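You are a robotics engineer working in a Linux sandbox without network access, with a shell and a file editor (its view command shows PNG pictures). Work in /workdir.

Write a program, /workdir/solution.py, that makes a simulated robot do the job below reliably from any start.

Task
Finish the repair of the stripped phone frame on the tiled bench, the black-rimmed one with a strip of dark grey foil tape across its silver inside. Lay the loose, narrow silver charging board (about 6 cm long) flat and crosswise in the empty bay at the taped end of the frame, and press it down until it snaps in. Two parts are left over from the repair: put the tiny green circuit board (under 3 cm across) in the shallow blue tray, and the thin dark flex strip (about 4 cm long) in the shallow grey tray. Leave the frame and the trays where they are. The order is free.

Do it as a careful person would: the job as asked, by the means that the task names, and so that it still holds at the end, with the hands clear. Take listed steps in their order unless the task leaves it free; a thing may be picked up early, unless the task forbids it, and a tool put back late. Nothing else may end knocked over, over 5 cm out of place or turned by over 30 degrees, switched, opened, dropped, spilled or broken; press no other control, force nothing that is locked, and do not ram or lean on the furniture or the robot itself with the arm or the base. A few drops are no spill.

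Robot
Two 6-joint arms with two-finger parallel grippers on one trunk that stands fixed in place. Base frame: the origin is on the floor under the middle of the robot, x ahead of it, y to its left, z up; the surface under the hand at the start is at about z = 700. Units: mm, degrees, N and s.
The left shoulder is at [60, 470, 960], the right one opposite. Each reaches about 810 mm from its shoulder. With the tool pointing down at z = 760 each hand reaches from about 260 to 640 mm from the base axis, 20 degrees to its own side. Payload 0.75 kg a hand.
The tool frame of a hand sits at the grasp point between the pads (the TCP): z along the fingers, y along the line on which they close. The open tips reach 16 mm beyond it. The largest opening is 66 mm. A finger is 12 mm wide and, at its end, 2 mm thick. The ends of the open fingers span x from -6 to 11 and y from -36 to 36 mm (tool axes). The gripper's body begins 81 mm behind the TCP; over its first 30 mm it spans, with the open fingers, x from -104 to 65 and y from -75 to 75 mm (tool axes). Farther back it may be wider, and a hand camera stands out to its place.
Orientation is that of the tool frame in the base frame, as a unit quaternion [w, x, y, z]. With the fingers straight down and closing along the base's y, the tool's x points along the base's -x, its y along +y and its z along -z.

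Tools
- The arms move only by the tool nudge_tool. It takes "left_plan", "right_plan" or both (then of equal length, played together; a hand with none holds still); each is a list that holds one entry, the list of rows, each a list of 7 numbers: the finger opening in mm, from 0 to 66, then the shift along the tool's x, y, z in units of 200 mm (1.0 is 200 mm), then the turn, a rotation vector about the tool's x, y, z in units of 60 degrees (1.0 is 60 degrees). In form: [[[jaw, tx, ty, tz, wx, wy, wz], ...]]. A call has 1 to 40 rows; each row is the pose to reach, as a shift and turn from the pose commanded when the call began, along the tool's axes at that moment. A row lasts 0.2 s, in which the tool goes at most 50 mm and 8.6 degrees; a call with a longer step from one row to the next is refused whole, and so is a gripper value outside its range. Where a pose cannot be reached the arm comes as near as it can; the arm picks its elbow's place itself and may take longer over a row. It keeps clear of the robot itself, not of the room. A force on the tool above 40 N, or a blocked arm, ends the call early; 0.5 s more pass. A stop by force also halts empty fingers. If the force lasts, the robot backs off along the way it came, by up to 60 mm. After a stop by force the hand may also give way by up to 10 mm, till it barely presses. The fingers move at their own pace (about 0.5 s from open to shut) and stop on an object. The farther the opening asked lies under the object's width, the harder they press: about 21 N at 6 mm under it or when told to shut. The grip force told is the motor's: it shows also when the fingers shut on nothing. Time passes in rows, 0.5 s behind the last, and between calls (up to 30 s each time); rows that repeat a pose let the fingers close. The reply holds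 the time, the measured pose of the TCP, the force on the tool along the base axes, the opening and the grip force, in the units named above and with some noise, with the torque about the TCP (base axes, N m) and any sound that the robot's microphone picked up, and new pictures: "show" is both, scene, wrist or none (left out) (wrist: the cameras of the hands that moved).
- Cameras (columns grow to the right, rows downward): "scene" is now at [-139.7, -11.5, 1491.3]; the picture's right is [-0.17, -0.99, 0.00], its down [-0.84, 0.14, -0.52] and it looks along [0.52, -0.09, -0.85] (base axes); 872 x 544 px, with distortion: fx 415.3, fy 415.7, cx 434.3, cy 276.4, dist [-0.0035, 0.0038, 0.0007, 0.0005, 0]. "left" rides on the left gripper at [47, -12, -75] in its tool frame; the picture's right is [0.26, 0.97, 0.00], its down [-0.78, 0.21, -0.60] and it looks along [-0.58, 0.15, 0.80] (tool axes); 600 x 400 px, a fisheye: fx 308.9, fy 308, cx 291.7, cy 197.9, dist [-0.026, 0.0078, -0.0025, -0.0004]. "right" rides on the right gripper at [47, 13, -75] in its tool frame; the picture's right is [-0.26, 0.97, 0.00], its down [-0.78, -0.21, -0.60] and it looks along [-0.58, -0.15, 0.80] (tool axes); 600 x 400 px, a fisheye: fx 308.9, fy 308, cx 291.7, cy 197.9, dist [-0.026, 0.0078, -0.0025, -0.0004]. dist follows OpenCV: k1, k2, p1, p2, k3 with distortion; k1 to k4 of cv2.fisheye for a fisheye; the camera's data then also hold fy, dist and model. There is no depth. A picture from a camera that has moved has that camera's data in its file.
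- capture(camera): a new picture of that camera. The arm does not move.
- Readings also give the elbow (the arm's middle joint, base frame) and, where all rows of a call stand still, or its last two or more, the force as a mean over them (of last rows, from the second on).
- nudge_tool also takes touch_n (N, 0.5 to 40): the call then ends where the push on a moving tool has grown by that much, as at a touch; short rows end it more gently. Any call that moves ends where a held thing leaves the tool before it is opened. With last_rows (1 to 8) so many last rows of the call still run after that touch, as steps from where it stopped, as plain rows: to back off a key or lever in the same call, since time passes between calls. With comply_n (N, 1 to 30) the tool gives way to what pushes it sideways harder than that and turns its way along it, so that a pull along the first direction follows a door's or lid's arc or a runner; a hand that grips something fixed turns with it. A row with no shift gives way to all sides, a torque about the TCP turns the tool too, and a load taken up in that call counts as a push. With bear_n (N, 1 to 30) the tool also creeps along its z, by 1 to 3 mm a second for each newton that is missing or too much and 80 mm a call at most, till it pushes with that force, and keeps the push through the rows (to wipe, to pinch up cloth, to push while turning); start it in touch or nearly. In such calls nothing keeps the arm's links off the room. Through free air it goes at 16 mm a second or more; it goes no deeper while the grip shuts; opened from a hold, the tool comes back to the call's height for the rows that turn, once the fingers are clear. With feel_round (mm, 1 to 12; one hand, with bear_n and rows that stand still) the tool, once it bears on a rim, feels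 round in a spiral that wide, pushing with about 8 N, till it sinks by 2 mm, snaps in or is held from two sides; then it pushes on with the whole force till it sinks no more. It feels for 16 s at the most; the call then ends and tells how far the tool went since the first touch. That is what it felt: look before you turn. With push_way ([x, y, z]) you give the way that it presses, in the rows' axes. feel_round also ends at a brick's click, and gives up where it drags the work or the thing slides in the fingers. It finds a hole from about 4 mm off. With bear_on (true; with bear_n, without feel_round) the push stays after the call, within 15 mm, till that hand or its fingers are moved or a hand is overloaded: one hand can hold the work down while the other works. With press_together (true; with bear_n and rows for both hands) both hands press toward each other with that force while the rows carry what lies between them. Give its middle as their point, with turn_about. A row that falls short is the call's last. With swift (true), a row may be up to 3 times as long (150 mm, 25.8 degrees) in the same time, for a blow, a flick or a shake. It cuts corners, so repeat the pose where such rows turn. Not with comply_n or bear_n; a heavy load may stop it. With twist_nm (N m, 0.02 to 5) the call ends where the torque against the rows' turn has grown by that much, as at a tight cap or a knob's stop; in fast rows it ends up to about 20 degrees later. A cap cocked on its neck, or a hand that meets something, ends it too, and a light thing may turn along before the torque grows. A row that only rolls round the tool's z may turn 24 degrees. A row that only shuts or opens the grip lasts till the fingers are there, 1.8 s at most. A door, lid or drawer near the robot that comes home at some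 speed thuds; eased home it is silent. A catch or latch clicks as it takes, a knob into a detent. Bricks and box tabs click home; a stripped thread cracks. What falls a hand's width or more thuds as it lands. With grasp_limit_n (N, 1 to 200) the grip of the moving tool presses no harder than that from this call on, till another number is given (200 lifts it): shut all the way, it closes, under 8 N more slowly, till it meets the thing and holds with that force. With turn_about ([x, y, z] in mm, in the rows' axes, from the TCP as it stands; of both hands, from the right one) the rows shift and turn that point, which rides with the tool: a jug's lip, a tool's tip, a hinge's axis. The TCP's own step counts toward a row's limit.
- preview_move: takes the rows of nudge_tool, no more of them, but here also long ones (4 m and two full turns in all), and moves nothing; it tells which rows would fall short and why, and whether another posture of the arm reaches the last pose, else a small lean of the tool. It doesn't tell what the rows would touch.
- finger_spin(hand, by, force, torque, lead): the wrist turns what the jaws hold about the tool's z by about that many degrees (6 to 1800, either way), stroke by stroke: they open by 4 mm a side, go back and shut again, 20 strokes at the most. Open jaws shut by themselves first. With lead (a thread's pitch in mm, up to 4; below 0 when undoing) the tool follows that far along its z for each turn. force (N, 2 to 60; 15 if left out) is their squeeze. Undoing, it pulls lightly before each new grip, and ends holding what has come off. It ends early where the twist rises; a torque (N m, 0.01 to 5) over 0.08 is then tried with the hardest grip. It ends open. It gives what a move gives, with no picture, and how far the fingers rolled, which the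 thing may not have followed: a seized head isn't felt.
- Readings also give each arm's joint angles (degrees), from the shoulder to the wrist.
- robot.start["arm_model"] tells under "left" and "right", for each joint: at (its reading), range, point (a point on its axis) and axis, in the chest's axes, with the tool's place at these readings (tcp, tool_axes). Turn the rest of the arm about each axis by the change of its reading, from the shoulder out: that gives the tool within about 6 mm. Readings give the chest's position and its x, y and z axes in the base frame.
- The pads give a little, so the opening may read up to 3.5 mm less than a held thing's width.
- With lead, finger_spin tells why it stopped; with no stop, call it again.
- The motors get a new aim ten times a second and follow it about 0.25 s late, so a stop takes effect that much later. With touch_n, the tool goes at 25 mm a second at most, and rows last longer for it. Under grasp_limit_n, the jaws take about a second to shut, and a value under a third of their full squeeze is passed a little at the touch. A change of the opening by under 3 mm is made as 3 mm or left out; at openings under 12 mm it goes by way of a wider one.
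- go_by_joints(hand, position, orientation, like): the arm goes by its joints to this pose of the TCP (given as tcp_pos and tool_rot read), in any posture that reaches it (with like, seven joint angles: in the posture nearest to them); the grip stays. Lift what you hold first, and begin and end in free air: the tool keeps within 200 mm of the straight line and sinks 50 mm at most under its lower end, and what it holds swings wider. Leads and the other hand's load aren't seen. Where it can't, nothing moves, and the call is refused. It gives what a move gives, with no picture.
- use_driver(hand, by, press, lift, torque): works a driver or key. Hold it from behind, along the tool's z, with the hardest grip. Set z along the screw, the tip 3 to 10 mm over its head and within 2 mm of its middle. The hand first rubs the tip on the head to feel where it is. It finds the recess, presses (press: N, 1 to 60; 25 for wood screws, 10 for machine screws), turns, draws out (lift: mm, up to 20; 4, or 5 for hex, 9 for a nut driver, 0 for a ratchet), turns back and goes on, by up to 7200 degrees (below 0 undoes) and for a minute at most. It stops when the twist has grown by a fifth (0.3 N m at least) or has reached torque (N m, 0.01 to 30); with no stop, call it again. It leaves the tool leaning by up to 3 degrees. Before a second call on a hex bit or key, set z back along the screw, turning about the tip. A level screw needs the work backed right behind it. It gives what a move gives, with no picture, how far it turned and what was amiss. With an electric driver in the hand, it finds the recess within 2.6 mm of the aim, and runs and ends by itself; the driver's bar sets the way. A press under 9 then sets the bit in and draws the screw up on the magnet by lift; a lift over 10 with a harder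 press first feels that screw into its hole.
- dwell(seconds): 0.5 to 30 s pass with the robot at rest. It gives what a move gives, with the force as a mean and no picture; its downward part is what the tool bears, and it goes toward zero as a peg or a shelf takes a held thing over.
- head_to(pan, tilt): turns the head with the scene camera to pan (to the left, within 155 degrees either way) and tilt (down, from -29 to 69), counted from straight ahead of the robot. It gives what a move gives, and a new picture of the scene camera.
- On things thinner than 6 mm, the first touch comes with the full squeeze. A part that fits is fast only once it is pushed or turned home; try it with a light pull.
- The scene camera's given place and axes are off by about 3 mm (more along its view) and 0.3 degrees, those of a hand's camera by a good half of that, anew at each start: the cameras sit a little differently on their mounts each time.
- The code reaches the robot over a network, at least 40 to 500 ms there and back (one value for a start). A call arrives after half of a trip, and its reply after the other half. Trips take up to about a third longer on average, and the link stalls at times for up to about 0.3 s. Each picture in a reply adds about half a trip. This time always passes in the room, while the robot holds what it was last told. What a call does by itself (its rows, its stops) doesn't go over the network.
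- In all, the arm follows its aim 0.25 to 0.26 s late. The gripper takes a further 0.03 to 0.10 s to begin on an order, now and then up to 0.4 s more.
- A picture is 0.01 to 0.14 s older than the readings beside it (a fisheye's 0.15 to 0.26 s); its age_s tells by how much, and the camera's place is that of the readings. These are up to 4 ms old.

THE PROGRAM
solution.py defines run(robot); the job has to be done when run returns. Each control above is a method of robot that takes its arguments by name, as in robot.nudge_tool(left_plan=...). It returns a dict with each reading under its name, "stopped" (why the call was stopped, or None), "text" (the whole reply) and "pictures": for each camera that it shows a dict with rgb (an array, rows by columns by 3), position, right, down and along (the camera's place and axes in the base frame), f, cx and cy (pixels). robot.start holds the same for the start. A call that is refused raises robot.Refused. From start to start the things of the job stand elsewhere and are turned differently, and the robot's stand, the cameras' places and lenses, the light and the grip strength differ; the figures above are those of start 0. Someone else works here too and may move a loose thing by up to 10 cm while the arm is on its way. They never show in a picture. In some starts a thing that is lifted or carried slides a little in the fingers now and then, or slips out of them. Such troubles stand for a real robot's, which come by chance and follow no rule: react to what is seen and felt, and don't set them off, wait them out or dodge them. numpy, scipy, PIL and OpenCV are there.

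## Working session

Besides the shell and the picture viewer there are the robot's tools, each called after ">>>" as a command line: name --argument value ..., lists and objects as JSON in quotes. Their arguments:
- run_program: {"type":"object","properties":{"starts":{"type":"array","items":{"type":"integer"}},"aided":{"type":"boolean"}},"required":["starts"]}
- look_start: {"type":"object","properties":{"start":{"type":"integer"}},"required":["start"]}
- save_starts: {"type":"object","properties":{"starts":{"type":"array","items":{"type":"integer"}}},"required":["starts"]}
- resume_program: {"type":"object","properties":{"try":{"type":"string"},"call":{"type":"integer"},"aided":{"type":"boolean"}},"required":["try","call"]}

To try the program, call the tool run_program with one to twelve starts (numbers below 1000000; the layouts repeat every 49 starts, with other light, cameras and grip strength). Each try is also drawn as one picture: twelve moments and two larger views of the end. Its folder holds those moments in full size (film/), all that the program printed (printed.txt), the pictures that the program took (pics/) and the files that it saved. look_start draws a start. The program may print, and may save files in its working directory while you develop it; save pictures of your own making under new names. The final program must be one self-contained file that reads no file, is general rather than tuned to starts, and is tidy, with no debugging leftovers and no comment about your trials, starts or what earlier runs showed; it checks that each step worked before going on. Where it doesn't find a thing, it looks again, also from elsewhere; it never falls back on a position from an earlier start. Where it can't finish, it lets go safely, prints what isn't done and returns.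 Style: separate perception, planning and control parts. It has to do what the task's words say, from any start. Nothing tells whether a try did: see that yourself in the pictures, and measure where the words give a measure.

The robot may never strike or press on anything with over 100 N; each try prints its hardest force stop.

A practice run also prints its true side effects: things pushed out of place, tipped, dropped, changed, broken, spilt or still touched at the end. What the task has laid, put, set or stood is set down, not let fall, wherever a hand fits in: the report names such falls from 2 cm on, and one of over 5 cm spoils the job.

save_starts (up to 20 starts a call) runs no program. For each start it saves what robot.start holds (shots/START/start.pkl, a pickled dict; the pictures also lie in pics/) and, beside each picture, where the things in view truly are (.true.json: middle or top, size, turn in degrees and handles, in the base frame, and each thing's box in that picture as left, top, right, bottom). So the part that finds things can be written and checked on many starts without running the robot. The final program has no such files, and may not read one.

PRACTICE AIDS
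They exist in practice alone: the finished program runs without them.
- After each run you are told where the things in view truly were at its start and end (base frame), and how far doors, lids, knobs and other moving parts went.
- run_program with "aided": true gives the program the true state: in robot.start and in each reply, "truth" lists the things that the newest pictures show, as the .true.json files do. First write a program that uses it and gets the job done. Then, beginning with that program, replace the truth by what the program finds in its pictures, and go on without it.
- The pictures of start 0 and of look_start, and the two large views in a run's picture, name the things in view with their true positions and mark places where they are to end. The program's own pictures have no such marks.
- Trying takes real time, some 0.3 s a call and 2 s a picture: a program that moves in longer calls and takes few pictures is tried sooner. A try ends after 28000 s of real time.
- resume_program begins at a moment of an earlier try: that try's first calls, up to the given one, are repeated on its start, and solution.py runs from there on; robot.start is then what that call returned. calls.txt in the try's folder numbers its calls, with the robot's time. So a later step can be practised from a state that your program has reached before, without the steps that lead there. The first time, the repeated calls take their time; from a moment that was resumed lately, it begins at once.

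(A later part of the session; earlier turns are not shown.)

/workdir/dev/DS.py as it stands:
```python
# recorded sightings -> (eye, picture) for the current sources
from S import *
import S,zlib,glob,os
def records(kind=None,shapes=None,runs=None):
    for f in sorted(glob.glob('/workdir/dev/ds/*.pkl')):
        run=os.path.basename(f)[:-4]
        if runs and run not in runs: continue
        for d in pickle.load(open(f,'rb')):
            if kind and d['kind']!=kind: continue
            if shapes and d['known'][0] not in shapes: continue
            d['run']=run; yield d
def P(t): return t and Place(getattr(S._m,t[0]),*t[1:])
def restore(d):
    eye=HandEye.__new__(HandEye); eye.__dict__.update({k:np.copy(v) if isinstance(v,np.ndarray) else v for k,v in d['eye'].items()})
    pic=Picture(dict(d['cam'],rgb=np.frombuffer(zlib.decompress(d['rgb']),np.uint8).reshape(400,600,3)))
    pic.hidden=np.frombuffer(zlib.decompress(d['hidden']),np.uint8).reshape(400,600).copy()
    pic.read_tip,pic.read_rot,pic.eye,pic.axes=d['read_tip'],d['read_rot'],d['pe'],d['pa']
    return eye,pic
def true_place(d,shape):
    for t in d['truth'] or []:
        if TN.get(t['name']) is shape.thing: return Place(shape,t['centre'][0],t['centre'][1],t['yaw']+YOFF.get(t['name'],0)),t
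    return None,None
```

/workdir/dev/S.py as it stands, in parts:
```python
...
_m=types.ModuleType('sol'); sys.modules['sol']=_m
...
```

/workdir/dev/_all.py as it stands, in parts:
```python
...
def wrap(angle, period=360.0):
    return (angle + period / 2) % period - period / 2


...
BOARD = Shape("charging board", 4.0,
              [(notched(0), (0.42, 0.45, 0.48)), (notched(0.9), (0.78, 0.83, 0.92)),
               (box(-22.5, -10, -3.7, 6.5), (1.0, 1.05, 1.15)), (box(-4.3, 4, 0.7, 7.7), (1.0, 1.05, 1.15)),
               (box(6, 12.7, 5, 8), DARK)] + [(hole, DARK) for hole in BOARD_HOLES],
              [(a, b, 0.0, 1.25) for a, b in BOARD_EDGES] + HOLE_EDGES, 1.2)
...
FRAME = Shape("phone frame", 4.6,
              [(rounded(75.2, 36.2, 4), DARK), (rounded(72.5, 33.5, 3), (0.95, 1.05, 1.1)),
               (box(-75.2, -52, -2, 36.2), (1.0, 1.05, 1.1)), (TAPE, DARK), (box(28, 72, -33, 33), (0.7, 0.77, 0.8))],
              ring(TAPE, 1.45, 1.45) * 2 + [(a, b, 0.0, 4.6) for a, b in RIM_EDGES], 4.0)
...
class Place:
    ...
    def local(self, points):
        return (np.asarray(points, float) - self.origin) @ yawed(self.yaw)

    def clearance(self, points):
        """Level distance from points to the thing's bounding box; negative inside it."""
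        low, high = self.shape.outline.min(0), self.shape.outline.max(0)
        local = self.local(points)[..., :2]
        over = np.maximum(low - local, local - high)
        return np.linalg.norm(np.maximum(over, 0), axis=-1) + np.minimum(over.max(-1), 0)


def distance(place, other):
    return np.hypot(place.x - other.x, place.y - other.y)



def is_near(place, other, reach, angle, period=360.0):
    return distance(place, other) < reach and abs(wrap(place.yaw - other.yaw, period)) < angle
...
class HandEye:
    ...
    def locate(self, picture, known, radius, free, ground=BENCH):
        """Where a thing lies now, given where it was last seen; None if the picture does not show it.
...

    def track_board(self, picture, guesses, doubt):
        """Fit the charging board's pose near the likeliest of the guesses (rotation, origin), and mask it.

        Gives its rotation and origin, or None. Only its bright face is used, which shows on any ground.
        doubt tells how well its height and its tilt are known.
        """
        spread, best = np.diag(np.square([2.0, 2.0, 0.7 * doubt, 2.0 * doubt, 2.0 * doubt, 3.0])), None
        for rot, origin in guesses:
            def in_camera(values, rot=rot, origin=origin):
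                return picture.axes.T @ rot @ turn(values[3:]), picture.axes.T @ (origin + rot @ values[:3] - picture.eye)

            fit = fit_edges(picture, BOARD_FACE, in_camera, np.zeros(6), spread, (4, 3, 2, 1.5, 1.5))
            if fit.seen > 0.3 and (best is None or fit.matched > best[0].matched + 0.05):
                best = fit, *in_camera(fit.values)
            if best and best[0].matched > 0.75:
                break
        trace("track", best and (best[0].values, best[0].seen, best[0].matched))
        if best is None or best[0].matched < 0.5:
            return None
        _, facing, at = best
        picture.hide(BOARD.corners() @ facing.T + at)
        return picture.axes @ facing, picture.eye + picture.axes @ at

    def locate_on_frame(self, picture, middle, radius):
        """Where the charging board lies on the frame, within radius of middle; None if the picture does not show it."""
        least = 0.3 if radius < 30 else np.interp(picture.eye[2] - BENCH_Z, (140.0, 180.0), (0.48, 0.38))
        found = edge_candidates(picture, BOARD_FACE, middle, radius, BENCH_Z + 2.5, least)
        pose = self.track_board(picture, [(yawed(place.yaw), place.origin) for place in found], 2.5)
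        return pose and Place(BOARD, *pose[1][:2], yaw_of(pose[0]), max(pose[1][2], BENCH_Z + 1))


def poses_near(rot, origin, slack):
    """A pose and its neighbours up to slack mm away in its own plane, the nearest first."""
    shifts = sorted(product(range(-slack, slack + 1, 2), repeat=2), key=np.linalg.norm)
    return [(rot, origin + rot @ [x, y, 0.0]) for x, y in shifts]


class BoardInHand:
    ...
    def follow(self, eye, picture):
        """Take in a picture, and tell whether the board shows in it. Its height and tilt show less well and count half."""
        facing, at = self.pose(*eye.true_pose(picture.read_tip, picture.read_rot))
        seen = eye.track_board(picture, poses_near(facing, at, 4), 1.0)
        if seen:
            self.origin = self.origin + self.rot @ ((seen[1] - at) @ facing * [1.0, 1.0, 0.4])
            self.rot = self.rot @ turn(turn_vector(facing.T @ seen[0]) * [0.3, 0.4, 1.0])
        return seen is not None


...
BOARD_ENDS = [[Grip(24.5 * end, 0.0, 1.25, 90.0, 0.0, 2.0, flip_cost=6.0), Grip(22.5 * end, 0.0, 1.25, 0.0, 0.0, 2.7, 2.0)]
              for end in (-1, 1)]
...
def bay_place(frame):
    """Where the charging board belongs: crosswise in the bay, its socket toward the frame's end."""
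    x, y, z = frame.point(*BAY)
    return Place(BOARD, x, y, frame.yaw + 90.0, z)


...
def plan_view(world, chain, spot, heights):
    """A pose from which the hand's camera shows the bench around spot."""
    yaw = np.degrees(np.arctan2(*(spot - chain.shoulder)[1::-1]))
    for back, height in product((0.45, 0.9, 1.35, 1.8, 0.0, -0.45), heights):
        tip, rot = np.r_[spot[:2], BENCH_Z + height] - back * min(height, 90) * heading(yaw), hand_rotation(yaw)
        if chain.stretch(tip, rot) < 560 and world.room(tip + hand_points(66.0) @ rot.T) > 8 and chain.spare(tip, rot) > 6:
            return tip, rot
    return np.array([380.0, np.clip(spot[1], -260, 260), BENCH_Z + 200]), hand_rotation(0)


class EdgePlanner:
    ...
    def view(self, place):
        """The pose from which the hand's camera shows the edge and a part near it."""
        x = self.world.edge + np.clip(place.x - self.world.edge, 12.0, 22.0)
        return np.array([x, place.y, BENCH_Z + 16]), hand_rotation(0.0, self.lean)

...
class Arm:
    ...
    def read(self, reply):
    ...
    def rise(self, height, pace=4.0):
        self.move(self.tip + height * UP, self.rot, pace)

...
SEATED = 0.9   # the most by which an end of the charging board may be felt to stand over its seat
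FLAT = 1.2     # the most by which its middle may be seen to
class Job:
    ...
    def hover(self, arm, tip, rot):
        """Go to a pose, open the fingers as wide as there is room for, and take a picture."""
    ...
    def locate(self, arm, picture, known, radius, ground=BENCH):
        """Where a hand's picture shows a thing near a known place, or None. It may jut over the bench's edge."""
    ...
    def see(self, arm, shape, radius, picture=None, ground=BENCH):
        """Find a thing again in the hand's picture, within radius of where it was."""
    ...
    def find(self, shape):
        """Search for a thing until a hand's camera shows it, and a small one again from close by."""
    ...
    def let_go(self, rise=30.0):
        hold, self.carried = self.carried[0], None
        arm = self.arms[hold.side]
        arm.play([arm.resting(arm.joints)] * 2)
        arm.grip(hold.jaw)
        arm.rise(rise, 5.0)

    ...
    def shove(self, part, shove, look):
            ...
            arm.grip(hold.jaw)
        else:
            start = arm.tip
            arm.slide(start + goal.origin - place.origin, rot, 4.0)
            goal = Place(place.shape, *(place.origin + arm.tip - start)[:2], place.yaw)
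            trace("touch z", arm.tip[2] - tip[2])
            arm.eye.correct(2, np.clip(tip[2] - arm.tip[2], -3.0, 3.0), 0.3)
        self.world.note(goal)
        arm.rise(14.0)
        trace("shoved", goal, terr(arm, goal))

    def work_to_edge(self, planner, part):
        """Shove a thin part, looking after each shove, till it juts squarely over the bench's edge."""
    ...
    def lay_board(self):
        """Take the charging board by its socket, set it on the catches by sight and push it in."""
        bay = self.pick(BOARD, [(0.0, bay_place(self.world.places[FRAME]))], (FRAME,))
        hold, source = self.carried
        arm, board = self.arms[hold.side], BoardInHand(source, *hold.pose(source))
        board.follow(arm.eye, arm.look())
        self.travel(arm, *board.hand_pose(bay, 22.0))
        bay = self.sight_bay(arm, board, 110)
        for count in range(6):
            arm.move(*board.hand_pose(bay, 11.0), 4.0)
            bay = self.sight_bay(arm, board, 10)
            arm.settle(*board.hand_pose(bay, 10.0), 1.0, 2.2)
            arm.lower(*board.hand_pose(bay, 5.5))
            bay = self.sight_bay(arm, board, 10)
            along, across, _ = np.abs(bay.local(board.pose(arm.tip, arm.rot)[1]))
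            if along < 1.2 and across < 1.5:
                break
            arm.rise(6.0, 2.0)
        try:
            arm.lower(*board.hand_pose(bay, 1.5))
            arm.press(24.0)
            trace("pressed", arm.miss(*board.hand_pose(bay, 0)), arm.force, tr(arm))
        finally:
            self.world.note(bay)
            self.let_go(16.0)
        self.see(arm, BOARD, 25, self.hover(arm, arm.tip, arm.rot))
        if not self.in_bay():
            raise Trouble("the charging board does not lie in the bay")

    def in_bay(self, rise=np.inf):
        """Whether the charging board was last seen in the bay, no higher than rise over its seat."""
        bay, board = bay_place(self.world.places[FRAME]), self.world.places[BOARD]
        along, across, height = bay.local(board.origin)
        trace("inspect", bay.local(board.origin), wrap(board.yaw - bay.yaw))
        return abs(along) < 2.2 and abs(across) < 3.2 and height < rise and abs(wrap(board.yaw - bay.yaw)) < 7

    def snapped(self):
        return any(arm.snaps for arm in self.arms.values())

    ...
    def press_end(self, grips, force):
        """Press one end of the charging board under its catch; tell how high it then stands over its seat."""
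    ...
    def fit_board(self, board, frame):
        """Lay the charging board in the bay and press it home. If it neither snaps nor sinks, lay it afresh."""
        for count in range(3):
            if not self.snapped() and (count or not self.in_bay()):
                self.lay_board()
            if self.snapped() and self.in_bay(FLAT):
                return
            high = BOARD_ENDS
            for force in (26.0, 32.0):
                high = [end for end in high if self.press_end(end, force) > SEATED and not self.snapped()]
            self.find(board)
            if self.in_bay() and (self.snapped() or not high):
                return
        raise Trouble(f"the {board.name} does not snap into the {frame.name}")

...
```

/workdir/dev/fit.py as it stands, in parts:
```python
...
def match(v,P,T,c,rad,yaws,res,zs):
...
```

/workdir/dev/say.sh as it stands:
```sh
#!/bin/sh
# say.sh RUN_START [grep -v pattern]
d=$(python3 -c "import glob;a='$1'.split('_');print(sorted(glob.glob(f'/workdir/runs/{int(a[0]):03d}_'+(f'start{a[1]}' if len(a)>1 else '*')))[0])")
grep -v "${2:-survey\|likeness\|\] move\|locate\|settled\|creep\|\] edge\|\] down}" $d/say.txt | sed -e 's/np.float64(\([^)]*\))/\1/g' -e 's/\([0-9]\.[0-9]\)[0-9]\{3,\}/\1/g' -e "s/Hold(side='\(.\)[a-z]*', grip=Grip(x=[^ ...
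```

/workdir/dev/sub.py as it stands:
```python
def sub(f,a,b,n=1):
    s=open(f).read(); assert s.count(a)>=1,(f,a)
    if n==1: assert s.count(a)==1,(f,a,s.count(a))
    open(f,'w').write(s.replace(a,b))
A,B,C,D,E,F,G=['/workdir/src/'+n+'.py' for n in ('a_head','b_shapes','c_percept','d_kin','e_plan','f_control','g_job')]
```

```bash
cd /workdir; cat /tmp/r1.txt /tmp/r2.txt; for r in 35_0 35_7 36_0 38_12 38_17 41_19; do echo == $r; dev/say.sh $r "survey\|likeness\|locate" | grep -B2 STOPPED | cut -c1-130; done
```

```text
41_14 218 charg r 130 h182 lost -> lost v 0 like 0.62 seen 1.00 m 0.57 d 12.6 tilt 0
('charging board', 'lost', 'lost') 1
('charging board', 'lost', 'ok') 10
('charging board', 'none', 'none') 173
('charging board', 'ok', 'ok') 150
('green board', 'lost', 'ok') 12
('green board', 'none', 'none') 141
('green board', 'ok', 'ok') 171
('flex strip', 'none', 'none') 1
('flex strip', 'ok', 'ok') 156
== 35_0
[21] down [ 0.37 -1.24 0.94] [-0.16 -0.06 0.07] [-2.6 2.64 2.76]
[22] grip 7.8 13.6 T(471.0,80.0,702.0,y0,t0)
[23] STOPPED stopped in row 4 (left hand): the held thing left the tool; the commanded pose is now the measured one
== 35_7
[84] saw phone frame(403.4,-34.4,328.9) err(0.4,1.6,3)
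[84] over bay [ 0.65 -3.79 12.57] 19.01 T 4.0 -0.9 z[712.0, 721.0] yaw19.0 tilt5 [('far ', -0.0)]
[86] STOPPED stopped in row 7 (left hand): the held thing left the tool; the commanded pose is now the measured one
== 36_0
[88] saw charging board(470.1,79.5,8.1) err(3.1,-1.5,7)
[89] down [ 1.42 -0.65 1.08] [-0.25 -0.28 -0.21] [ 6.77 -5.73 1.12]
[91] STOPPED stopped in row 1 (left hand): the force on the tool passed its limit at 40 N (the readings are from after the stop); 
--
[156] saw charging board(475.0,77.5,7.9) err(3.0,-1.5,7)
[157] down [ 0.84 -0.88 0.98] [-0.15 -0.06 -0.06] [ 5.96 -4.72 1.19]
[160] STOPPED stopped in row 3 (left hand): the held thing left the tool; the commanded pose is now the measured one
--
[202] saw charging board(474.5,75.9,8.0) err(2.5,-1.1,6)
[203] down [ 0.93 -0.89 0.58] [-0.27 -0.29 0.28] [ 8.19 -6.17 1.2 ]
[205] STOPPED stopped in row 1 (left hand): the force on the tool passed its limit at 40 N (the readings are from after the stop);
--
[232] saw charging board(474.7,75.1,7.8) err(2.7,-0.9,6)
[233] down [ 0.2 -0.86 0.87] [ 0.04 -0.16 -0.08] [-5.87 4.54 2.56]
[235] STOPPED stopped in row 1 (left hand): the force on the tool passed its limit at 40 N (the readings are from after the stop);
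== 38_12
[32] track (array([ 0.2 , 0.5 , 0.23, -1.16, -0.55, -0.34]), 0.7, 0.8)
[33] move right [420.23 33.38 722. ] miss [-0.85 0.29 0.65]
[34] STOPPED stopped in row 7 (right hand): the held thing left the tool; the commanded pose is now the measured one
--
[65] grip 7.5 23.0 T(427.0,-3.0,713.0,y19,t0)
[66] track (array([ 0.38, -1.33, 0.07, -1.39, 0.33, 1.38]), 0.8, 0.7)
[67] STOPPED stopped in row 5 (right hand): the held thing left the tool; the commanded pose is now the measured one
== 38_17
[57] track (array([ 2.29, -0.25, 0.18, -1.2 , 0.47, 0.03]), 0.8, 0.8)
[58] move right [372.56 27.1 722. ] miss [-0.18 0.76 1.57]
[59] STOPPED stopped in row 33 (right hand): the held thing left the tool; the commanded pose is now the measured one
== 41_19
[111] move right [ 435.82 -344.89 717.27] miss [-0.74 0.44 0.13]
[111] grip 5.5 13.9 T(448.0,-346.0,724.0,y1,t21)
[112] STOPPED stopped in row 10 (right hand): the held thing left the tool; the commanded pose is now the measured one
```

```bash
cd /workdir; dev/say.sh 41_1 "survey\|\] likeness\|\] move\|locate\|settled\|creep\|\] edge 0\|\] down\|pinch\|lower" | awk -F'[][]' '$2>=30 && $2<=260' | cut -c1-150
```

```text
[35] grip 8.0 11.0 T(418.0,11.0,709.0,y63,t4)
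[35] track (array([ 0. , 0.03, 0.3 , 1.51, 0.16, -0.02]), 0.8, 0.8)
[35] saw phone frame(475.6,-15.7,333.1) err(1.6,1.3,0)
[35] over bay [0.06 0.77 5.48] 0.01 T -0.1 -0.5 z[706.0, 712.0] yaw0.0 tilt4 []
[46] press 10.0 [-1.12 2.65 11.4 ] 704.65 T 0.8 -0.0 z[701.0, 710.0] yaw-1.0 tilt7 []
[47] press 17.0 [ 9.17 -12.48 21.6 ] 704.26 T 0.8 -0.0 z[701.0, 710.0] yaw-1.0 tilt9 []
[48] press 18.92 [ 10.37 -15.05 22.9 ] 702.86 T 1.7 -0.6 z[702.0, 708.0] yaw0.0 tilt8 []
[49] pressed [ 0.34 0.31 -0.21 -0.39 -0.97 0.36] [ 3.5 -5.8 1.1] T 1.7 -0.6 z[702.0, 708.0] yaw0.0 tilt8 []
[53] saw phone frame(472.8,-18.1,333.3) err(1.8,0.9,0)
[53] edge likeness [(0.8, 418, 10, 64), (0.67, 418, 10, 62), (0.64, 418, 10, 66), (0.56, 418, 10, 244)]
[53] track (array([-0.05, -0. , 0.4 , -4.59, 0.76, -0.49]), 1.0, 0.6)
[53] saw charging board(417.7,9.9,63.5) err(1.7,0.9,0)
[53] inspect [ 0.41 -0.72 1.4 ] 0.19
[55] saw phone frame(472.3,-17.7,333.3) err(1.3,1.3,0)
[64] on end l g90.0 w0.0, flip=0.0, lean=-15) -24.5 26.0 -0.17 0.5 [ 2.58 -3.72 3.48] T 0.3 -1.4 z[701.0, 708.0] yaw0.0 tilt8 [('near', 0.8), ('far ',
[65] press 10.0 [-1.34 4.47 10.15] 704.51 T 0.3 -1.4 z[701.0, 708.0] yaw1.0 tilt6 [('near', 0.8), ('far ', 0.7)]
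[66] SOUND ['heard: snap']
[66] press 17.0 [-2.01 4.81 19.41] 703.48 T -0.1 -0.5 z[701.0, 707.0] yaw1.0 tilt2 [('near', -0.0), ('far ', 0.7)]
[67] pressed end -0.5 [-0.14 0.25] [ 1.9 -2.8 0.6] T -0.1 -0.5 z[701.0, 706.0] yaw1.0 tilt2 [('near', -0.0), ('far ', 0.8)]
[70] saw phone frame(473.0,-18.3,333.4) err(1.0,0.7,0)
[78] on end l g90.0 w0.0, flip=0.0, lean=-10) 24.5 26.0 -0.35 0.14 [ 3. -3.96 2.76] T -0.1 -0.5 z[702.0, 706.0] yaw1.0 tilt0 [('far ', -0.0), ('near',
[79] press 10.0 [ 6.84 -8.27 8.37] 703.7 T 0.8 -0.0 z[701.0, 706.0] yaw1.0 tilt0 [('far ', -0.0), ('near', 0.1)]
[80] press 17.0 [-0.05 0.06 17.55] 703.4 T 0.8 -0.0 z[701.0, 706.0] yaw1.0 tilt1 [('far ', -0.0), ('near', 0.4)]
[81] press 23.76 [-4.45 6. 28.19] 703.2 T 0.8 -0.0 z[701.0, 706.0] yaw1.0 tilt1 [('far ', -0.0), ('near', 0.6)]
[82] pressed end -0.45 [-1.36 1.12] [-2.6 1.9 2.7] T 0.8 -0.0 z[701.0, 706.0] yaw1.0 tilt1 [('far ', -0.0), ('near', 0.3)]
[86] edge likeness [(0.48, 417, 5, 244), (0.47, 421, 13, 64), (0.47, 421, 13, 62), (0.44, 417, 5, 242)]
[86] track (array([-0.27, -0.52, 1.12, 10.28, 3.28, 1. ]), 1.0, 0.4)
[98] edge likeness [(0.4, 530, -53, 62), (0.34, 532, -47, 64), (0.33, 469, -46, 332), (0.32, 519, -14, 148)]
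[98] track (array([-0.25, -0.33, -1.19, 7.7 , 0.1 , 0.32]), 1.0, 0.4)
[100] edge likeness [(0.41, 532, -49, 62), (0.37, 482, 7, 152), (0.34, 482, 6, 150), (0.34, 468, -46, 332)]
[100] track (array([ 0.07, -0.28, -0.35, 7.46, -0.56, 0.19]), 1.0, 0.4)
[112] edge likeness [(0.38, 468, -46, 332), (0.36, 418, 10, 62), (0.36, 464, 16, 152), (0.35, 463, -43, 330)]
[112] track None
[122] TROUBLE Trouble('the charging board is nowhere to be seen')
[124] edge likeness [(0.49, 421, 13, 244), (0.47, 421, 13, 64), (0.45, 421, 13, 62), (0.43, 417, 5, 242)]
[124] track (array([-0.03, -1.11, -2.07, 0.16, -7.72, 3.72]), 1.0, 0.5)
[126] edge likeness [(0.48, 421, 13, 64), (0.48, 421, 14, 62), (0.47, 421, 13, 244), (0.43, 421, 14, 242)]
[126] track (array([ 0.06, -1.08, -1.9 , -0.6 , -7.25, 3.43]), 1.0, 0.5)
[126] found charging board(422.3,12.8,67.5) ['err(6.3,4.8,3)', 'err(6.3,4.8,3)']
[126] inspect [ 5.51 -2.32 -0.5 ] 3.85
[129] saw phone frame(472.7,-18.8,333.2) err(0.7,1.2,0)
[134] on end l g90.0 w0.0, flip=180.0, lean=15) -24.5 26.0 0.45 0.15 [-5.2 9.07 3.96] T -0.1 -0.5 z[702.0, 706.0] yaw1.0 tilt0 [('near', -0.0), ('far 
[135] press 10.0 [ 2.98 -4.71 9.54] 703.21 T -0.1 -0.5 z[701.0, 706.0] yaw0.0 tilt0 [('near', -0.0), ('far ', 0.2)]
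[136] press 17.0 [ 9.77 -14.48 17.57] 703.21 T -0.1 -0.5 z[701.0, 706.0] yaw0.0 tilt1 [('near', -0.0), ('far ', 0.5)]
[137] press 23.74 [ 9.57 -14.84 28.13] 703.01 T -0.1 -0.5 z[701.0, 706.0] yaw0.0 tilt1 [('near', -0.0), ('far ', 0.7)]
[138] pressed end -0.05 [-0.05 0.15] [ 13.2 -20. 0.7] T -0.1 -0.5 z[701.0, 706.0] yaw1.0 tilt0 [('near', -0.0), ('far ', 0.3)]
[141] saw phone frame(472.3,-19.5,333.0) err(0.3,0.5,0)
[156] on end l g90.0 w0.0, flip=180.0, lean=15) 24.5 26.0 0.07 0.45 [-8.27 12.04 3.85] T -0.1 -0.5 z[702.0, 706.0] yaw1.0 tilt0 [('far ', -0.0), ('nea
[157] press 10.0 [ 2.78 -3.27 8.67] 703.5 T -0.1 -0.5 z[701.0, 706.0] yaw1.0 tilt0 [('far ', -0.0), ('near', 0.2)]
[158] press 17.0 [ 8.48 -10.65 19.92] 703.1 T -0.6 0.4 z[701.0, 706.0] yaw1.0 tilt1 [('far ', -0.0), ('near', 0.5)]
[159] press 21.86 [ 5.32 -6.31 25.71] 703.0 T -0.6 0.4 z[701.0, 706.0] yaw1.0 tilt1 [('far ', -0.0), ('near', 0.7)]
[160] pressed end -0.45 [ 0.58 -0.36] [-3.7 4. 3.1] T -0.6 0.4 z[701.0, 706.0] yaw0.0 tilt0 [('far ', -0.0), ('near', 0.2)]
[164] edge likeness [(0.47, 421, 14, 64), (0.47, 421, 14, 62), (0.46, 417, 5, 244), (0.43, 421, 14, 242)]
[164] track (array([-0.44, -0.84, -1.28, 1.06, -1.22, 0.37]), 1.0, 0.5)
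[165] edge likeness [(0.48, 417, 5, 244), (0.47, 421, 13, 64), (0.45, 417, 5, 242), (0.45, 421, 13, 62)]
[165] track (array([-0.11, -1.37, -2.51, -0.62, -7.62, 3.35]), 1.0, 0.6)
[165] found charging board(422.2,12.8,67.4) ['err(6.2,3.8,3)', 'err(6.2,4.8,3)']
[165] inspect [ 5.33 -2.62 -0.5 ] 3.8
[165] inspect [ 5.33 -2.62 -0.5 ] 3.8
[168] saw phone frame(472.6,-18.3,333.2) err(0.6,1.7,0)
[175] on end l g90.0 w0.0, flip=180.0, lean=15) -24.5 26.0 0.48 0.25 [-4.77 8.92 2.78] T -0.1 -0.5 z[702.0, 706.0] yaw1.0 tilt0 [('near', -0.0), ('far
[176] press 10.0 [ 3.35 -5.07 9.3 ] 703.29 T -0.1 -0.5 z[701.0, 706.0] yaw0.0 tilt1 [('near', -0.0), ('far ', 0.2)]
[177] press 17.0 [ 6.5 -9.39 18.83] 703.09 T -0.1 -0.5 z[701.0, 706.0] yaw0.0 tilt1 [('near', -0.0), ('far ', 0.5)]
[178] press 22.74 [ 7.41 -11.63 26.36] 702.89 T -0.1 -0.5 z[701.0, 706.0] yaw0.0 tilt1 [('near', -0.0), ('far ', 0.7)]
[179] pressed end -0.15 [-1.28 1.02] [ 1.8 -3. 0.7] T -0.1 -0.5 z[701.0, 706.0] yaw1.0 tilt0 [('near', -0.0), ('far ', 0.3)]
[182] saw phone frame(472.4,-18.8,333.0) err(0.4,1.2,0)
[191] on end l g90.0 w0.0, flip=180.0, lean=15) 24.5 26.0 0.05 0.15 [-0.27 -0.35 4.09] T -0.6 0.4 z[702.0, 706.0] yaw0.0 tilt0 [('far ', -0.0), ('near
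[192] press 10.0 [ 2.8 -3.16 9.8 ] 703.72 T -0.6 0.4 z[701.0, 706.0] yaw1.0 tilt0 [('far ', -0.0), ('near', 0.2)]
[193] press 17.0 [ 1.94 -0.91 19.27] 703.42 T -0.6 0.4 z[701.0, 706.0] yaw1.0 tilt1 [('far ', -0.0), ('near', 0.4)]
[194] press 22.38 [ 2.99 -2.83 27.54] 703.22 T -0.6 0.4 z[701.0, 706.0] yaw1.0 tilt1 [('far ', -0.0), ('near', 0.6)]
[195] pressed end -0.05 [-0.71 1.26] [ 4.1 -6.8 2.4] T -0.1 -0.5 z[702.0, 706.0] yaw0.0 tilt0 [('far ', -0.0), ('near', 0.1)]
[199] edge likeness [(0.48, 422, 12, 64), (0.47, 422, 13, 62), (0.47, 422, 12, 244), (0.43, 422, 13, 242)]
[199] track (array([ 0.13, -0.95, -1.72, -1.16, -7.26, 3.13]), 1.0, 0.5)
[200] edge likeness [(0.47, 418, 4, 244), (0.47, 422, 12, 64), (0.46, 422, 12, 62), (0.43, 422, 13, 242)]
[200] track (array([-0.5 , -0.65, 1.75, -4.29, 1.97, 0.45]), 1.0, 0.5)
[200] found charging board(417.7,4.6,-115.6) ['err(0.7,-3.4,-179)', 'err(1.7,-3.4,-180)']
[200] inspect [-3.59 -0.8 2.75] -179.12
[200] inspect [-3.59 -0.8 2.75] -179.12
[203] saw phone frame(473.8,-19.5,333.0) err(0.8,1.5,0)
[209] on end l g90.0 w0.0, flip=180.0, lean=15) -24.5 26.0 0.21 -0.15 [-0.06 -1.03 3.5 ] T -0.1 -0.5 z[702.0, 706.0] yaw1.0 tilt0 [('near', -0.0), ('f
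[210] press 10.0 [-6.83 10.77 12.42] 703.25 T -0.1 -0.5 z[701.0, 706.0] yaw1.0 tilt0 [('near', -0.0), ('far ', 0.2)]
[211] press 17.0 [ 3.43 -5.5 20.88] 702.95 T -0.1 -0.5 z[701.0, 706.0] yaw1.0 tilt1 [('near', -0.0), ('far ', 0.5)]
[212] press 21.1 [-0.56 1.76 27.54] 702.85 T -0.1 -0.5 z[701.0, 706.0] yaw1.0 tilt1 [('near', -0.0), ('far ', 0.7)]
[213] pressed end -0.35 [-1.49 1.64] [ 9.6 -13.2 2.4] T -0.1 -0.5 z[702.0, 706.0] yaw1.0 tilt0 [('near', -0.0), ('far ', 0.1)]
[217] saw phone frame(474.3,-21.1,333.1) err(0.3,0.9,0)
[225] on end l g90.0 w0.0, flip=180.0, lean=15) 24.5 26.0 0.23 0.25 [-3.48 4.96 4.97] T -0.1 -0.5 z[702.0, 706.0] yaw1.0 tilt0 [('far ', -0.0), ('near
[226] press 10.0 [ 2.61 -3.46 8.66] 703.64 T -0.1 -0.5 z[701.0, 706.0] yaw1.0 tilt0 [('far ', -0.0), ('near', 0.2)]
[227] press 17.0 [-6.45 9.71 20.4 ] 703.44 T -0.1 -0.5 z[701.0, 706.0] yaw1.0 tilt1 [('far ', -0.0), ('near', 0.4)]
[228] press 21.48 [ 8.7 -10.25 27.16] 703.14 T -0.1 -0.5 z[701.0, 706.0] yaw1.0 tilt1 [('far ', -0.0), ('near', 0.7)]
[229] pressed end 0.15 [-1.63 0.96] [-2.6 2.8 3.5] T 0.8 -0.0 z[702.0, 706.0] yaw1.0 tilt0 [('far ', -0.0), ('near', 0.0)]
[233] edge likeness [(0.47, 424, 11, 64), (0.47, 424, 10, 62), (0.46, 420, 2, 244), (0.43, 424, 11, 242)]
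[233] track (array([-0.17, -1.15, -1.67, 0.17, -7.93, 4. ]), 1.0, 0.5)
[235] edge likeness [(0.47, 424, 10, 64), (0.46, 424, 10, 244), (0.45, 424, 10, 62), (0.42, 424, 11, 242)]
[235] track (array([-0.34, -0.81, -1.24, 1.19, -3. , 1.41]), 1.0, 0.4)
[247] edge likeness [(0.41, 536, -51, 64), (0.4, 536, -52, 62), (0.35, 485, 3, 152), (0.35, 536, -52, 242)]
[247] track (array([-0.73, -0.25, -0.42, 5.97, -3.25, 0.92]), 1.0, 0.5)
[249] edge likeness [(0.43, 422, 6, 62), (0.39, 422, 7, 64), (0.38, 423, 6, 60), (0.34, 472, -49, 332)]
[249] track (array([ 0.21, 0.42, -0.25, -2.3 , 0.67, 1.11]), 0.6, 0.7)
[249] found charging board(422.2,6.9,63.1) ['err(2.2,1.9,-1)', 'err(2.2,1.9,-1)']
[249] inspect [-0.17 -0.37 0.75] 0.52
[257] saw flex strip(313.6,-262.0,212.6) err(-0.4,-1.0,-0)
[257] SHOVE r g-0.5 w5.8, flip=180.0, lean=0.0) flex strip(313.0,-259.9,180.0)
[259] saw flex strip(313.1,-259.3,212.6) err(-0.9,1.7,-0)
```

```bash
cd /workdir/dev; cat ds/b.log | tail -8; cat > t23.py <<'E'
# board on the frame from the close frame sightings
from DS import *
last=[]
S._m.trace=lambda *a: last.append(a)
for d in records('locate',['FRAME'],sys.argv[1:]):
    if d['radius']!=25: continue
    eye,pic=restore(d); known=P(d['known']); last.clear()
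    T,t=true_place(d,BOARD); fr=true_place(d,FRAME)[0]
    if not T or not fr or fr.clearance(T.origin)>0: continue
    f=eye.locate(pic,known,25,lambda p:abs(wrap(p.yaw-known.yaw))<60)
    if not f: print(d['run'],d['call'],'no frame'); continue
    q=eye.locate_on_frame(pic,bay_place(f).origin,25)
    like=[a[1][0][0] for a in last if a[0]=='edge likeness'][0]; tk=[a[1] for a in last if a[0]=='track'][0]
    tb=bay_place(fr); tl=tb.local(T.origin)
    print(d['run'],d['call'],'h%.0f'%(pic.eye[2]-700),'like',like,tk and 'seen %.2f m %.2f'%tk[1:],q and (bay_place(f).local(q.origin).round(1),round(wrap(q.yaw-f.yaw-90))),'T',tl[:2].round(1),round(wrap(T.yaw-tb.yaw)),t['foot_top_z'],t['tilt'])
E
OMP_NUM_THREADS=1 python3 t23.py
```

```text
None
37_8 11 110 111 done
None
37_10 16 124 125 done
None
37_11 15 130 131 done
None
37_13 15 111 112 done
37_10 76 h124 like 0.63 seen 1.00 m 0.80 (array([0.2, 0. , 0.6]), 1) T [-0.3  0. ] 1 [702.0, 706.0] 0
37_10 78 h123 like 0.57 seen 1.00 m 0.80 (array([0.1, 0.1, 0.1]), 1) T [-0.3  0. ] 1 [702.0, 706.0] 0
37_10 90 h126 like 0.63 seen 1.00 m 0.72 (array([0.2, 0.1, 0.9]), 1) T [-0.3  0. ] 0 [702.0, 706.0] 0
37_10 107 h124 like 0.56 seen 1.00 m 0.80 (array([0.1, 0.1, 0.3]), 1) T [ 0.7 -0.1] 0 [702.0, 706.0] 0
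37_11 91 h123 like 0.63 seen 1.00 m 0.76 (array([0.1, 0.1, 1.7]), 2) T [ 0.3 -0.1] 2 [702.0, 709.0] 3
37_11 93 h122 like 0.34 seen 0.60 m 0.59 (array([ 0.2, -0. ,  0.7]), 2) T [ 0.3 -0.1] 2 [702.0, 709.0] 3
37_11 109 h121 like 0.49 seen 0.74 m 0.71 (array([0.5, 0.3, 0.7]), 2) T [ 0.3 -0.1] 2 [702.0, 709.0] 3
37_13 82 h123 like 0.71 seen 1.00 m 0.83 (array([0.2, 0. , 0.5]), 1) T [ 1.  -0.3] 1 [702.0, 706.0] 0
37_13 84 h122 like 0.4 seen 0.81 m 0.50 (array([ 3.3, -8.6,  2.3]), 1) T [ 1.  -0.3] 1 [702.0, 706.0] 0
37_13 97 h122 like 0.41 seen 0.76 m 0.81 (array([ 0.2, -0. ,  0.1]), 1) T [-0.4  0.1] 1 [702.0, 706.0] 0
37_5 81 h122 like 0.71 seen 1.00 m 0.85 (array([0.3, 0.2, 0.4]), -1) T [-0.3  0.1] 0 [702.0, 706.0] 0
37_5 83 h123 like 0.35 seen 0.54 m 0.78 (array([0.1, 0.1, 0.7]), 0) T [-0.3  0.1] 0 [702.0, 706.0] 0
37_5 103 h120 like 0.37 seen 0.53 m 0.70 (array([0.3, 0.2, 0. ]), -1) T [-0.3  0.1] 0 [702.0, 706.0] 0
37_7 66 h110 like 0.78 seen 1.00 m 0.78 (array([0.4, 0.2, 1.5]), -1) T [-0.5 -0.9] -1 [702.0, 709.0] 3
37_7 68 h116 like 0.52 seen 0.65 m 0.82 (array([0.1, 0.2, 1.7]), -2) T [-0.5 -0.9] -1 [702.0, 709.0] 3
37_7 82 h114 like 0.54 seen 0.76 m 0.62 (array([0.3, 0.1, 1.3]), -1) T [ 1.4 -0.4] -1 [702.0, 706.0] 0
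37_8 69 h124 like 0.54 seen 1.00 m 0.81 (array([0.2, 0.1, 0.4]), 1) T [0.7 0.3] 0 [702.0, 706.0] 0
37_8 71 h122 like 0.51 seen 1.00 m 0.79 (array([0.1, 0.1, 0.4]), 1) T [0.7 0.3] 0 [702.0, 706.0] 0
37_8 90 h127 like 0.63 seen 1.00 m 0.72 (array([0.3, 0. , 0.3]), 1) T [0.7 0.3] 0 [702.0, 706.0] 0
38_15 65 h96 like 0.65 seen 1.00 m 0.71 (array([ 0.2, -0. ,  0.3]), 0) T [-0.2  0.1] 0 [702.0, 706.0] 0
38_15 67 h107 like 0.62 seen 1.00 m 0.78 (array([ 0.1, -0. ,  0.2]), -1) T [-0.2  0.1] 0 [702.0, 706.0] 0
38_15 80 h110 like 0.56 seen 0.83 m 0.75 (array([ 0.3, -0. ,  0.3]), 0) T [-0.3 -0.8] 0 [702.0, 706.0] 0
38_15 97 h109 like 0.57 seen 0.81 m 0.72 (array([-0. , -0.3,  0.7]), 0) T [-0.2  0.1] 0 [702.0, 706.0] 0
38_16 82 h121 like 0.79 seen 1.00 m 0.79 (array([ 0.3, -0. ,  2.4]), 1) T [ 0.6 -0.2] 1 [702.0, 709.0] 3
38_16 84 h120 like 0.5 seen 0.72 m 0.72 (array([-0. , -0.1,  2.7]), 1) T [ 0.6 -0.2] 1 [702.0, 709.0] 3
38_16 109 h119 like 0.51 seen 0.63 m 0.76 (array([0.4, 0.2, 1.8]), 1) T [0.7 0.8] 0 [702.0, 709.0] 3
38_17 68 h142 like 0.37 seen 1.00 m 0.45 None T [ 27.9 -54. ] 47 [701.0, 712.0] 7
38_17 70 h119 like 0.38 seen 1.00 m 0.39 None T [ 27.9 -54. ] 47 [701.0, 712.0] 7
38_17 72 h105 like 0.21 None None T [ 27.9 -54. ] 47 [701.0, 712.0] 7
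38_17 76 h103 like 0.21 None None T [ 27.9 -54. ] 47 [701.0, 712.0] 7
38_17 106 h115 like 0.7 seen 1.00 m 0.78 (array([ 0.2, -0. ,  0.3]), 0) T [-0.3 -0.1] 0 [702.0, 706.0] 0
38_17 108 h117 like 0.45 seen 0.65 m 0.83 (array([0.1, 0.2, 0.1]), 0) T [-0.3 -0.1] 0 [702.0, 706.0] 0
38_17 121 h116 like 0.47 seen 0.74 m 0.78 (array([ 0.4,  0.2, -0.5]), 1) T [-0.3 -0.1] 1 [702.0, 706.0] 0
38_18 63 h92 like 0.64 seen 1.00 m 0.76 (array([ 0.2, -0. , -0. ]), -1) T [0.  0.1] -1 [702.0, 706.0] 0
38_18 66 h99 like 0.61 seen 1.00 m 0.80 (array([ 0.3,  0.2, -0.4]), -1) T [0.  0.1] -1 [702.0, 706.0] 0
38_18 88 h92 like 0.7 seen 1.00 m 0.79 (array([ 0.4,  0.1, -0. ]), 0) T [0.  0.1] -1 [702.0, 706.0] 0
38_18 97 h105 like 0.59 seen 1.00 m 0.83 (array([ 0.1, -0. ,  0.1]), -1) T [0.  0.1] -1 [702.0, 706.0] 0
38_18 115 h90 like 0.67 seen 1.00 m 0.79 (array([ 0.3,  0.2, -0.2]), 0) T [0.  0.1] -1 [702.0, 706.0] 0
38_18 124 h105 like 0.6 seen 1.00 m 0.87 (array([ 0.2, -0.1,  0.1]), -1) T [0.  0.1] -1 [702.0, 706.0] 0
38_18 142 h93 like 0.67 seen 1.00 m 0.76 (array([ 0.3,  0.1, -0. ]), 0) T [0.  0.1] -1 [702.0, 706.0] 0
38_18 151 h104 like 0.56 seen 1.00 m 0.77 (array([ 0.1, -0.2,  0.3]), -1) T [0.  0.1] -1 [702.0, 706.0] 0
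38_18 167 h92 like 0.66 seen 1.00 m 0.77 (array([ 0.2,  0.2, -0.2]), 0) T [-1.  -0.1] 0 [702.0, 706.0] 0
38_18 177 h109 like 0.55 seen 1.00 m 0.81 (array([ 0.2,  0. , -0. ]), -1) T [-1.  -0.1] 0 [702.0, 706.0] 0
38_18 197 h93 like 0.65 seen 1.00 m 0.82 (array([ 0.3,  0.3, -0.3]), 0) T [0.  0.1] 0 [702.0, 706.0] 0
38_2 55 h97 like 0.7 seen 1.00 m 0.73 (array([ 0.4, -0.2,  0.6]), 0) T [-0.4  0.8] -2 [702.0, 706.0] 0
38_2 57 h105 like 0.6 seen 1.00 m 0.65 (array([-0.1, -0.3,  1.2]), -1) T [-0.4  0.8] -2 [702.0, 706.0] 0
38_2 71 h106 like 0.65 seen 0.96 m 0.75 (array([ 0.3, -0.1,  0.2]), -1) T [-0.1 -0.1] -2 [702.0, 706.0] 0
38_49 58 h122 like 0.76 seen 1.00 m 0.79 (array([-0.1, -0. ,  2.9]), 0) T [ 0.  -0.5] 0 [703.0, 710.0] 5
38_49 61 h126 like 0.43 seen 0.53 m 0.81 (array([-0.5, -0.1,  3.6]), 0) T [ 0.  -0.5] 0 [703.0, 710.0] 5
38_49 76 h117 like 0.45 seen 0.68 m 0.79 (array([0.4, 0.2, 0.8]), -1) T [0.  0.5] -1 [702.0, 706.0] 0
38_9 45 h99 like 0.66 seen 1.00 m 0.75 (array([ 0.2, -0.2,  0.4]), 0) T [ 0.2 -0.6] -1 [702.0, 706.0] 0
38_9 47 h107 like 0.68 seen 0.91 m 0.67 (array([-0.1, -0.4,  1.2]), -1) T [ 0.2 -0.6] -1 [702.0, 706.0] 0
38_9 60 h110 like 0.58 seen 0.98 m 0.71 (array([ 0.3, -0.3,  0.8]), -2) T [ 0.2 -0.6] -1 [702.0, 706.0] 0
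38_9 74 h108 like 0.69 seen 0.97 m 0.65 (array([-0.1, -0.4,  1.4]), -1) T [ 1.1 -0.1] -2 [702.0, 706.0] 0
38_9 198 h113 like 0.57 seen 1.00 m 0.65 (array([0.2, 0.1, 0. ]), -1) T [-0.5  0.8] -1 [702.0, 706.0] 0
38_9 211 h113 like 0.44 seen 0.76 m 0.63 (array([0.1, 0.1, 0.5]), -1) T [ 0.2 -0.6] -2 [702.0, 706.0] 0
38_9 226 h112 like 0.58 seen 1.00 m 0.67 (array([-0.4,  0.2,  1.1]), -1) T [-0.  -0.1] -1 [702.0, 706.0] 0
38_9 268 h111 like 0.58 seen 1.00 m 0.64 (array([0.2, 0.2, 0.2]), -1) T [0.8 0.5] -1 [702.0, 706.0] 0
38_9 280 h112 like 0.45 seen 0.80 m 0.73 (array([0.3, 0.1, 0.4]), -2) T [-0.  -0.1] -2 [702.0, 706.0] 0
38_9 294 h112 like 0.54 seen 1.00 m 0.69 (array([-0.1,  0.2,  0.5]), -1) T [ 0.3 -0.4] -1 [702.0, 706.0] 0
38_9 344 h112 like 0.56 seen 1.00 m 0.69 (array([-0. ,  0.1,  0.6]), -1) T [-1.1 -0.1] -1 [702.0, 706.0] 0
38_9 358 h113 like 0.41 seen 0.75 m 0.65 (array([0.3, 0.1, 0.1]), -1) T [0.8 0.5] -1 [702.0, 706.0] 0
38_9 370 h112 like 0.57 seen 1.00 m 0.67 (array([-0. ,  0.1,  0.4]), -1) T [-0.  -0.1] -1 [702.0, 706.0] 0
38_9 383 h113 like 0.46 seen 0.78 m 0.64 (array([0.2, 0.1, 0.2]), -1) T [-0.  -0.1] -1 [702.0, 706.0] 0
41_0 55 h120 like 0.78 seen 1.00 m 0.74 (array([0.3, 0.1, 2.1]), -1) T [-0.1  0.5] -1 [702.0, 709.0] 3
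41_0 58 h126 like 0.43 seen 0.57 m 0.83 (array([0.2, 0.1, 3.1]), -1) T [-0.1  0.5] -1 [702.0, 709.0] 3
41_0 77 h113 like 0.52 seen 0.75 m 0.73 (array([0.5, 0.2, 1. ]), -2) T [-0.1  0.5] -2 [702.0, 706.0] 0
41_1 52 h115 like 0.79 seen 1.00 m 0.71 (array([ 0.4, -0.7,  1.3]), 0) T [ 0.1 -0.8] 0 [702.0, 708.0] 9
41_1 54 h120 like 0.57 seen 0.76 m 0.64 (array([ 0.3, -0.9,  2. ]), 0) T [ 0.1 -0.8] 0 [702.0, 708.0] 9
41_1 69 h116 like 0.54 seen 0.79 m 0.57 (array([0.4, 0.1, 0.9]), 0) T [-0.4  0.1] 1 [702.0, 706.0] 0
41_1 128 h97 like 0.61 seen 1.00 m 0.76 (array([0. , 0. , 0.5]), 0) T [-0.4  0.1] 1 [702.0, 706.0] 0
41_1 140 h92 like 0.48 seen 0.92 m 0.65 (array([0.2, 0. , 0.6]), 1) T [-0.4  0.1] 1 [702.0, 706.0] 0
41_1 167 h96 like 0.61 seen 1.00 m 0.64 (array([ 0.1, -0.2,  0.2]), 0) T [0.5 0.6] 1 [702.0, 706.0] 0
41_1 181 h93 like 0.53 seen 0.96 m 0.66 (array([ 0.2, -0.2,  0.4]), 1) T [0.5 0.6] 0 [702.0, 706.0] 0
41_1 202 h97 like 0.6 seen 1.00 m 0.70 (array([-0.1, -0.2,  0.2]), 0) T [0.5 0.6] 0 [702.0, 706.0] 0
41_1 216 h97 like 0.56 seen 0.96 m 0.70 (array([0.1, 0.1, 0.6]), 1) T [-0.4  0.1] 1 [702.0, 706.0] 0
41_12 68 h91 like 0.65 seen 1.00 m 0.68 (array([ 0.3, -0.1,  0.2]), 0) T [-0.9 -0.1] -1 [702.0, 706.0] 0
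41_17 79 h100 like 0.61 seen 1.00 m 0.81 (array([-0.1,  0.1,  1.7]), -1) T [-0.5  0.5] -1 [702.0, 709.0] 3
41_17 81 h109 like 0.61 seen 0.92 m 0.74 (array([-0.2,  0.4,  1.2]), -1) T [-0.5  0.5] -1 [702.0, 709.0] 3
41_17 98 h112 like 0.54 seen 0.82 m 0.78 (array([0.2, 0. , 0.2]), -1) T [-0.1 -0.5] -1 [702.0, 706.0] 0
41_19 51 h101 like 0.71 seen 1.00 m 0.83 (array([ 0.2, -0.1,  0.2]), 0) T [0.4 0.3] 0 [702.0, 706.0] 0
41_2 43 h98 like 0.66 seen 1.00 m 0.75 (array([ 0.3, -0.5,  2.3]), 0) T [ 1.  -0.1] -1 [702.0, 709.0] 3
41_2 45 h106 like 0.6 seen 0.87 m 0.68 (array([ 0. , -0.1,  1.9]), -1) T [ 1.  -0.1] -1 [702.0, 709.0] 3
41_2 63 h108 like 0.55 seen 0.90 m 0.69 (array([ 0.2, -0.1,  0.3]), 0) T [ 1.  -0.1] 0 [702.0, 706.0] 0
41_3 52 h111 like 0.77 seen 1.00 m 0.82 (array([0.5, 0.2, 1.6]), -1) T [-0.1 -0.1] -2 [702.0, 709.0] 3
41_3 56 h115 like 0.66 seen 0.83 m 0.80 (array([ 0.3, -0. ,  2.3]), -1) T [-0.1 -0.1] -2 [702.0, 709.0] 3
41_3 71 h111 like 0.5 seen 0.77 m 0.68 (array([ 0.2,  0.4, -0.5]), -2) T [0.9 0.1] -2 [702.0, 706.0] 0
41_4 47 h118 like 0.65 seen 1.00 m 0.78 (array([0.3, 0.2, 0.2]), 0) T [0.5 0. ] 0 [702.0, 706.0] 0
41_6 76 h112 like 0.71 seen 1.00 m 0.72 (array([ 0.3, -0.2,  1.1]), 0) T [0.5 0.1] -1 [702.0, 706.0] 0
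```

```bash
cd /workdir/dev; python3 - <<'E'
from sub import *
sub(G,'''            self.let_go(16.0)
        self.see(arm, BOARD, 25, self.hover(arm, arm.tip, arm.rot))
        if not self.in_bay():
''','''            self.let_go(16.0)
        self.check_bay(arm)

    def check_bay(self, arm):
        self.see(arm, BOARD, 25, self.hover(arm, arm.tip, arm.rot))
        if not self.in_bay():
''')
sub(G,'''        arm.rise(14.0)
        return height
''','''        arm.rise(14.0)
        self.check_bay(arm)
        return height
''')
sub(G,'''            if self.snapped() and self.in_bay(FLAT):
                return
            high = BOARD_ENDS
            for force in (26.0, 32.0):
                high = [end for end in high if self.press_end(end, force) > SEATED and not self.snapped()]
            self.find(board)
            if self.in_bay() and (self.snapped() or not high):
                return
''','''            high = BOARD_ENDS
            for force in (26.0, 32.0):
                high = [end for end in high if not (self.snapped() and self.in_bay(FLAT)) and self.press_end(end, force) > SEATED]
            if self.snapped() or not high:
                return
''')
sub(C,'''    def track_board(self, picture, guesses, doubt):''','''    def track_board(self, picture, guesses, doubt, least):''')
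sub(C,'''        doubt tells how well its height and its tilt are known.''','''        doubt tells how well its height and its tilt are known, least what share of its edges must match.''')
sub(C,"best[0].matched < 0.5:","best[0].matched < least:")
sub(C,"for place in found], 2.5)","for place in found], 2.5, 0.55)")
sub(C,"poses_near(facing, at, 4), 1.0)","poses_near(facing, at, 4), 1.0, 0.5)")
sub(E,'''    for back, height in product((0.45, 0.9, 1.35, 1.8, 0.0, -0.45), heights):
''','''    views = product(enumerate((0.45, 0.9, 1.35, 1.8, 0.0, -0.45)), heights)
    for (_, back), height in sorted(views, key=lambda view: 35 * view[0][0] + view[1]):
''')
s=open(B).read().replace('other.y)\n\n\n\ndef is_near','other.y)\n\n\ndef is_near'); open(B,'w').write(s)
E
cd ..; dev/say.sh 41_0 "survey\|\] likeness\|locate\|creep\|\] edge 0" | awk -F'[][]' '$2>=132 && $2<=175' | cut -c1-150
```

```text
[133] touch z 0.2
[134] move right [ 346.7 -222.8 716.38] miss [-0.2 -0.23 -0.7 ]
[134] shoved flex strip(349.1,-222.2,-0.4) err(-0.9,-1.2,-0)
[135] move right [ 352.27 -222.22 716. ] miss [-0.59 -1.04 0.43]
[136] saw flex strip(350.0,-222.0,-0.5) err(0.0,-1.0,-1)
[136] EDGE 339.83 lean -12.0 inside 10.21 T(350.0,-221.0,701.0,y0,t0)
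[137] move right [ 331.74 -221.76 706.02] miss [ 1.05 -0.67 -0.42]
[138] settled 1 [-0.52 -0.03 -0.59 -0.06 0.03 -0.08]
[139] move right [ 331.74 -221.76 698.32] miss [-0.64 -0.69 0.72]
[145] settled 6 [ 0.61 -0.15 0.39 0.14 -0.09 -0.34]
[145] BITE [ 0.61 -0.15 0.39 0.14 -0.09 -0.34] [-3.2 -2.2 -1.8] T(350.0,-221.0,701.0,y0,t0)
[146] grip 5.8 8.3 T(350.0,-220.0,701.0,y1,t0)
[147] move right [ 331.19 -221.48 704.84] miss [ 0. -0.66 -0.7 ]
[148] move right [ 357.52 -221.76 708.02] miss [-0.13 -0.84 -0.08]
[148] grip 6.1 0.3 T(376.0,-222.0,711.0,y1,t0)
[148] TROUBLE Trouble('the fingers do not hold the flex strip')
[151] move right [ 357.89 -222.38 738.24] miss [ 0.9 0.23 -0.4 ]
[152] move right [ 326.26 -248.5 790. ] miss [ 0.18 -0.41 0.38]
[154] move right [ 361.32 -232.52 745. ] miss [-0.89 -1.03 0.47]
[155] found flex strip(376.0,-219.0,3.6) ['err(-57.0,2.0,-64)', 'err(-0.0,2.0,-0)']
[156] move right [ 375.99 -218.96 745. ] miss [-0.48 -1.04 0.59]
[157] saw flex strip(376.8,-222.4,3.4) err(0.8,-1.4,-1)
[158] move right [ 361.83 -222.41 716. ] miss [-0.89 -0.47 1.15]
[159] saw flex strip(376.2,-221.8,3.5) err(0.2,-0.8,-0)
[159] EDGE 339.83 lean -12.0 inside 36.38 T(376.0,-221.0,701.0,y4,t0)
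[159] SHOVE r g-3.5 w0.0, flip=0.0, lean=-12.0) flex strip(356.8,-221.8,3.5)
[160] move right [ 374.9 -221.62 708.32] miss [-0.51 -1.75 0.33]
[164] settled 4 [-0.02 0.07 0.38 -0.09 0.11 -0.02]
[165] down [-0.57 -0.5 -0.74] [-0.02 0.24 0.04] [-3.24 -1.89 3.58]
[168] touch z -0.88
[169] move right [ 353.64 -222.18 716.2 ] miss [-0.23 -0.33 -0.29]
[169] shoved flex strip(355.5,-221.9,3.5) err(-1.5,-0.9,-0)
[170] saw flex strip(357.5,-223.0,3.6) err(0.5,-2.0,-0)
[170] EDGE 339.83 lean -12.0 inside 17.69 T(357.0,-221.0,701.0,y4,t0)
[170] SHOVE r g-3.5 w0.0, flip=0.0, lean=-12.0) flex strip(348.8,-223.0,3.6)
[171] move right [ 356.21 -222.78 708.32] miss [-1.25 -0.95 -0.32]
[172] settled 1 [ 0.49 0.35 -0.65 0.11 -0.12 0.02]
[173] down [ 0.11 0.08 -0.05] [ 0.01 0.12 -0.04] [4.69 2.94 7.13]
```

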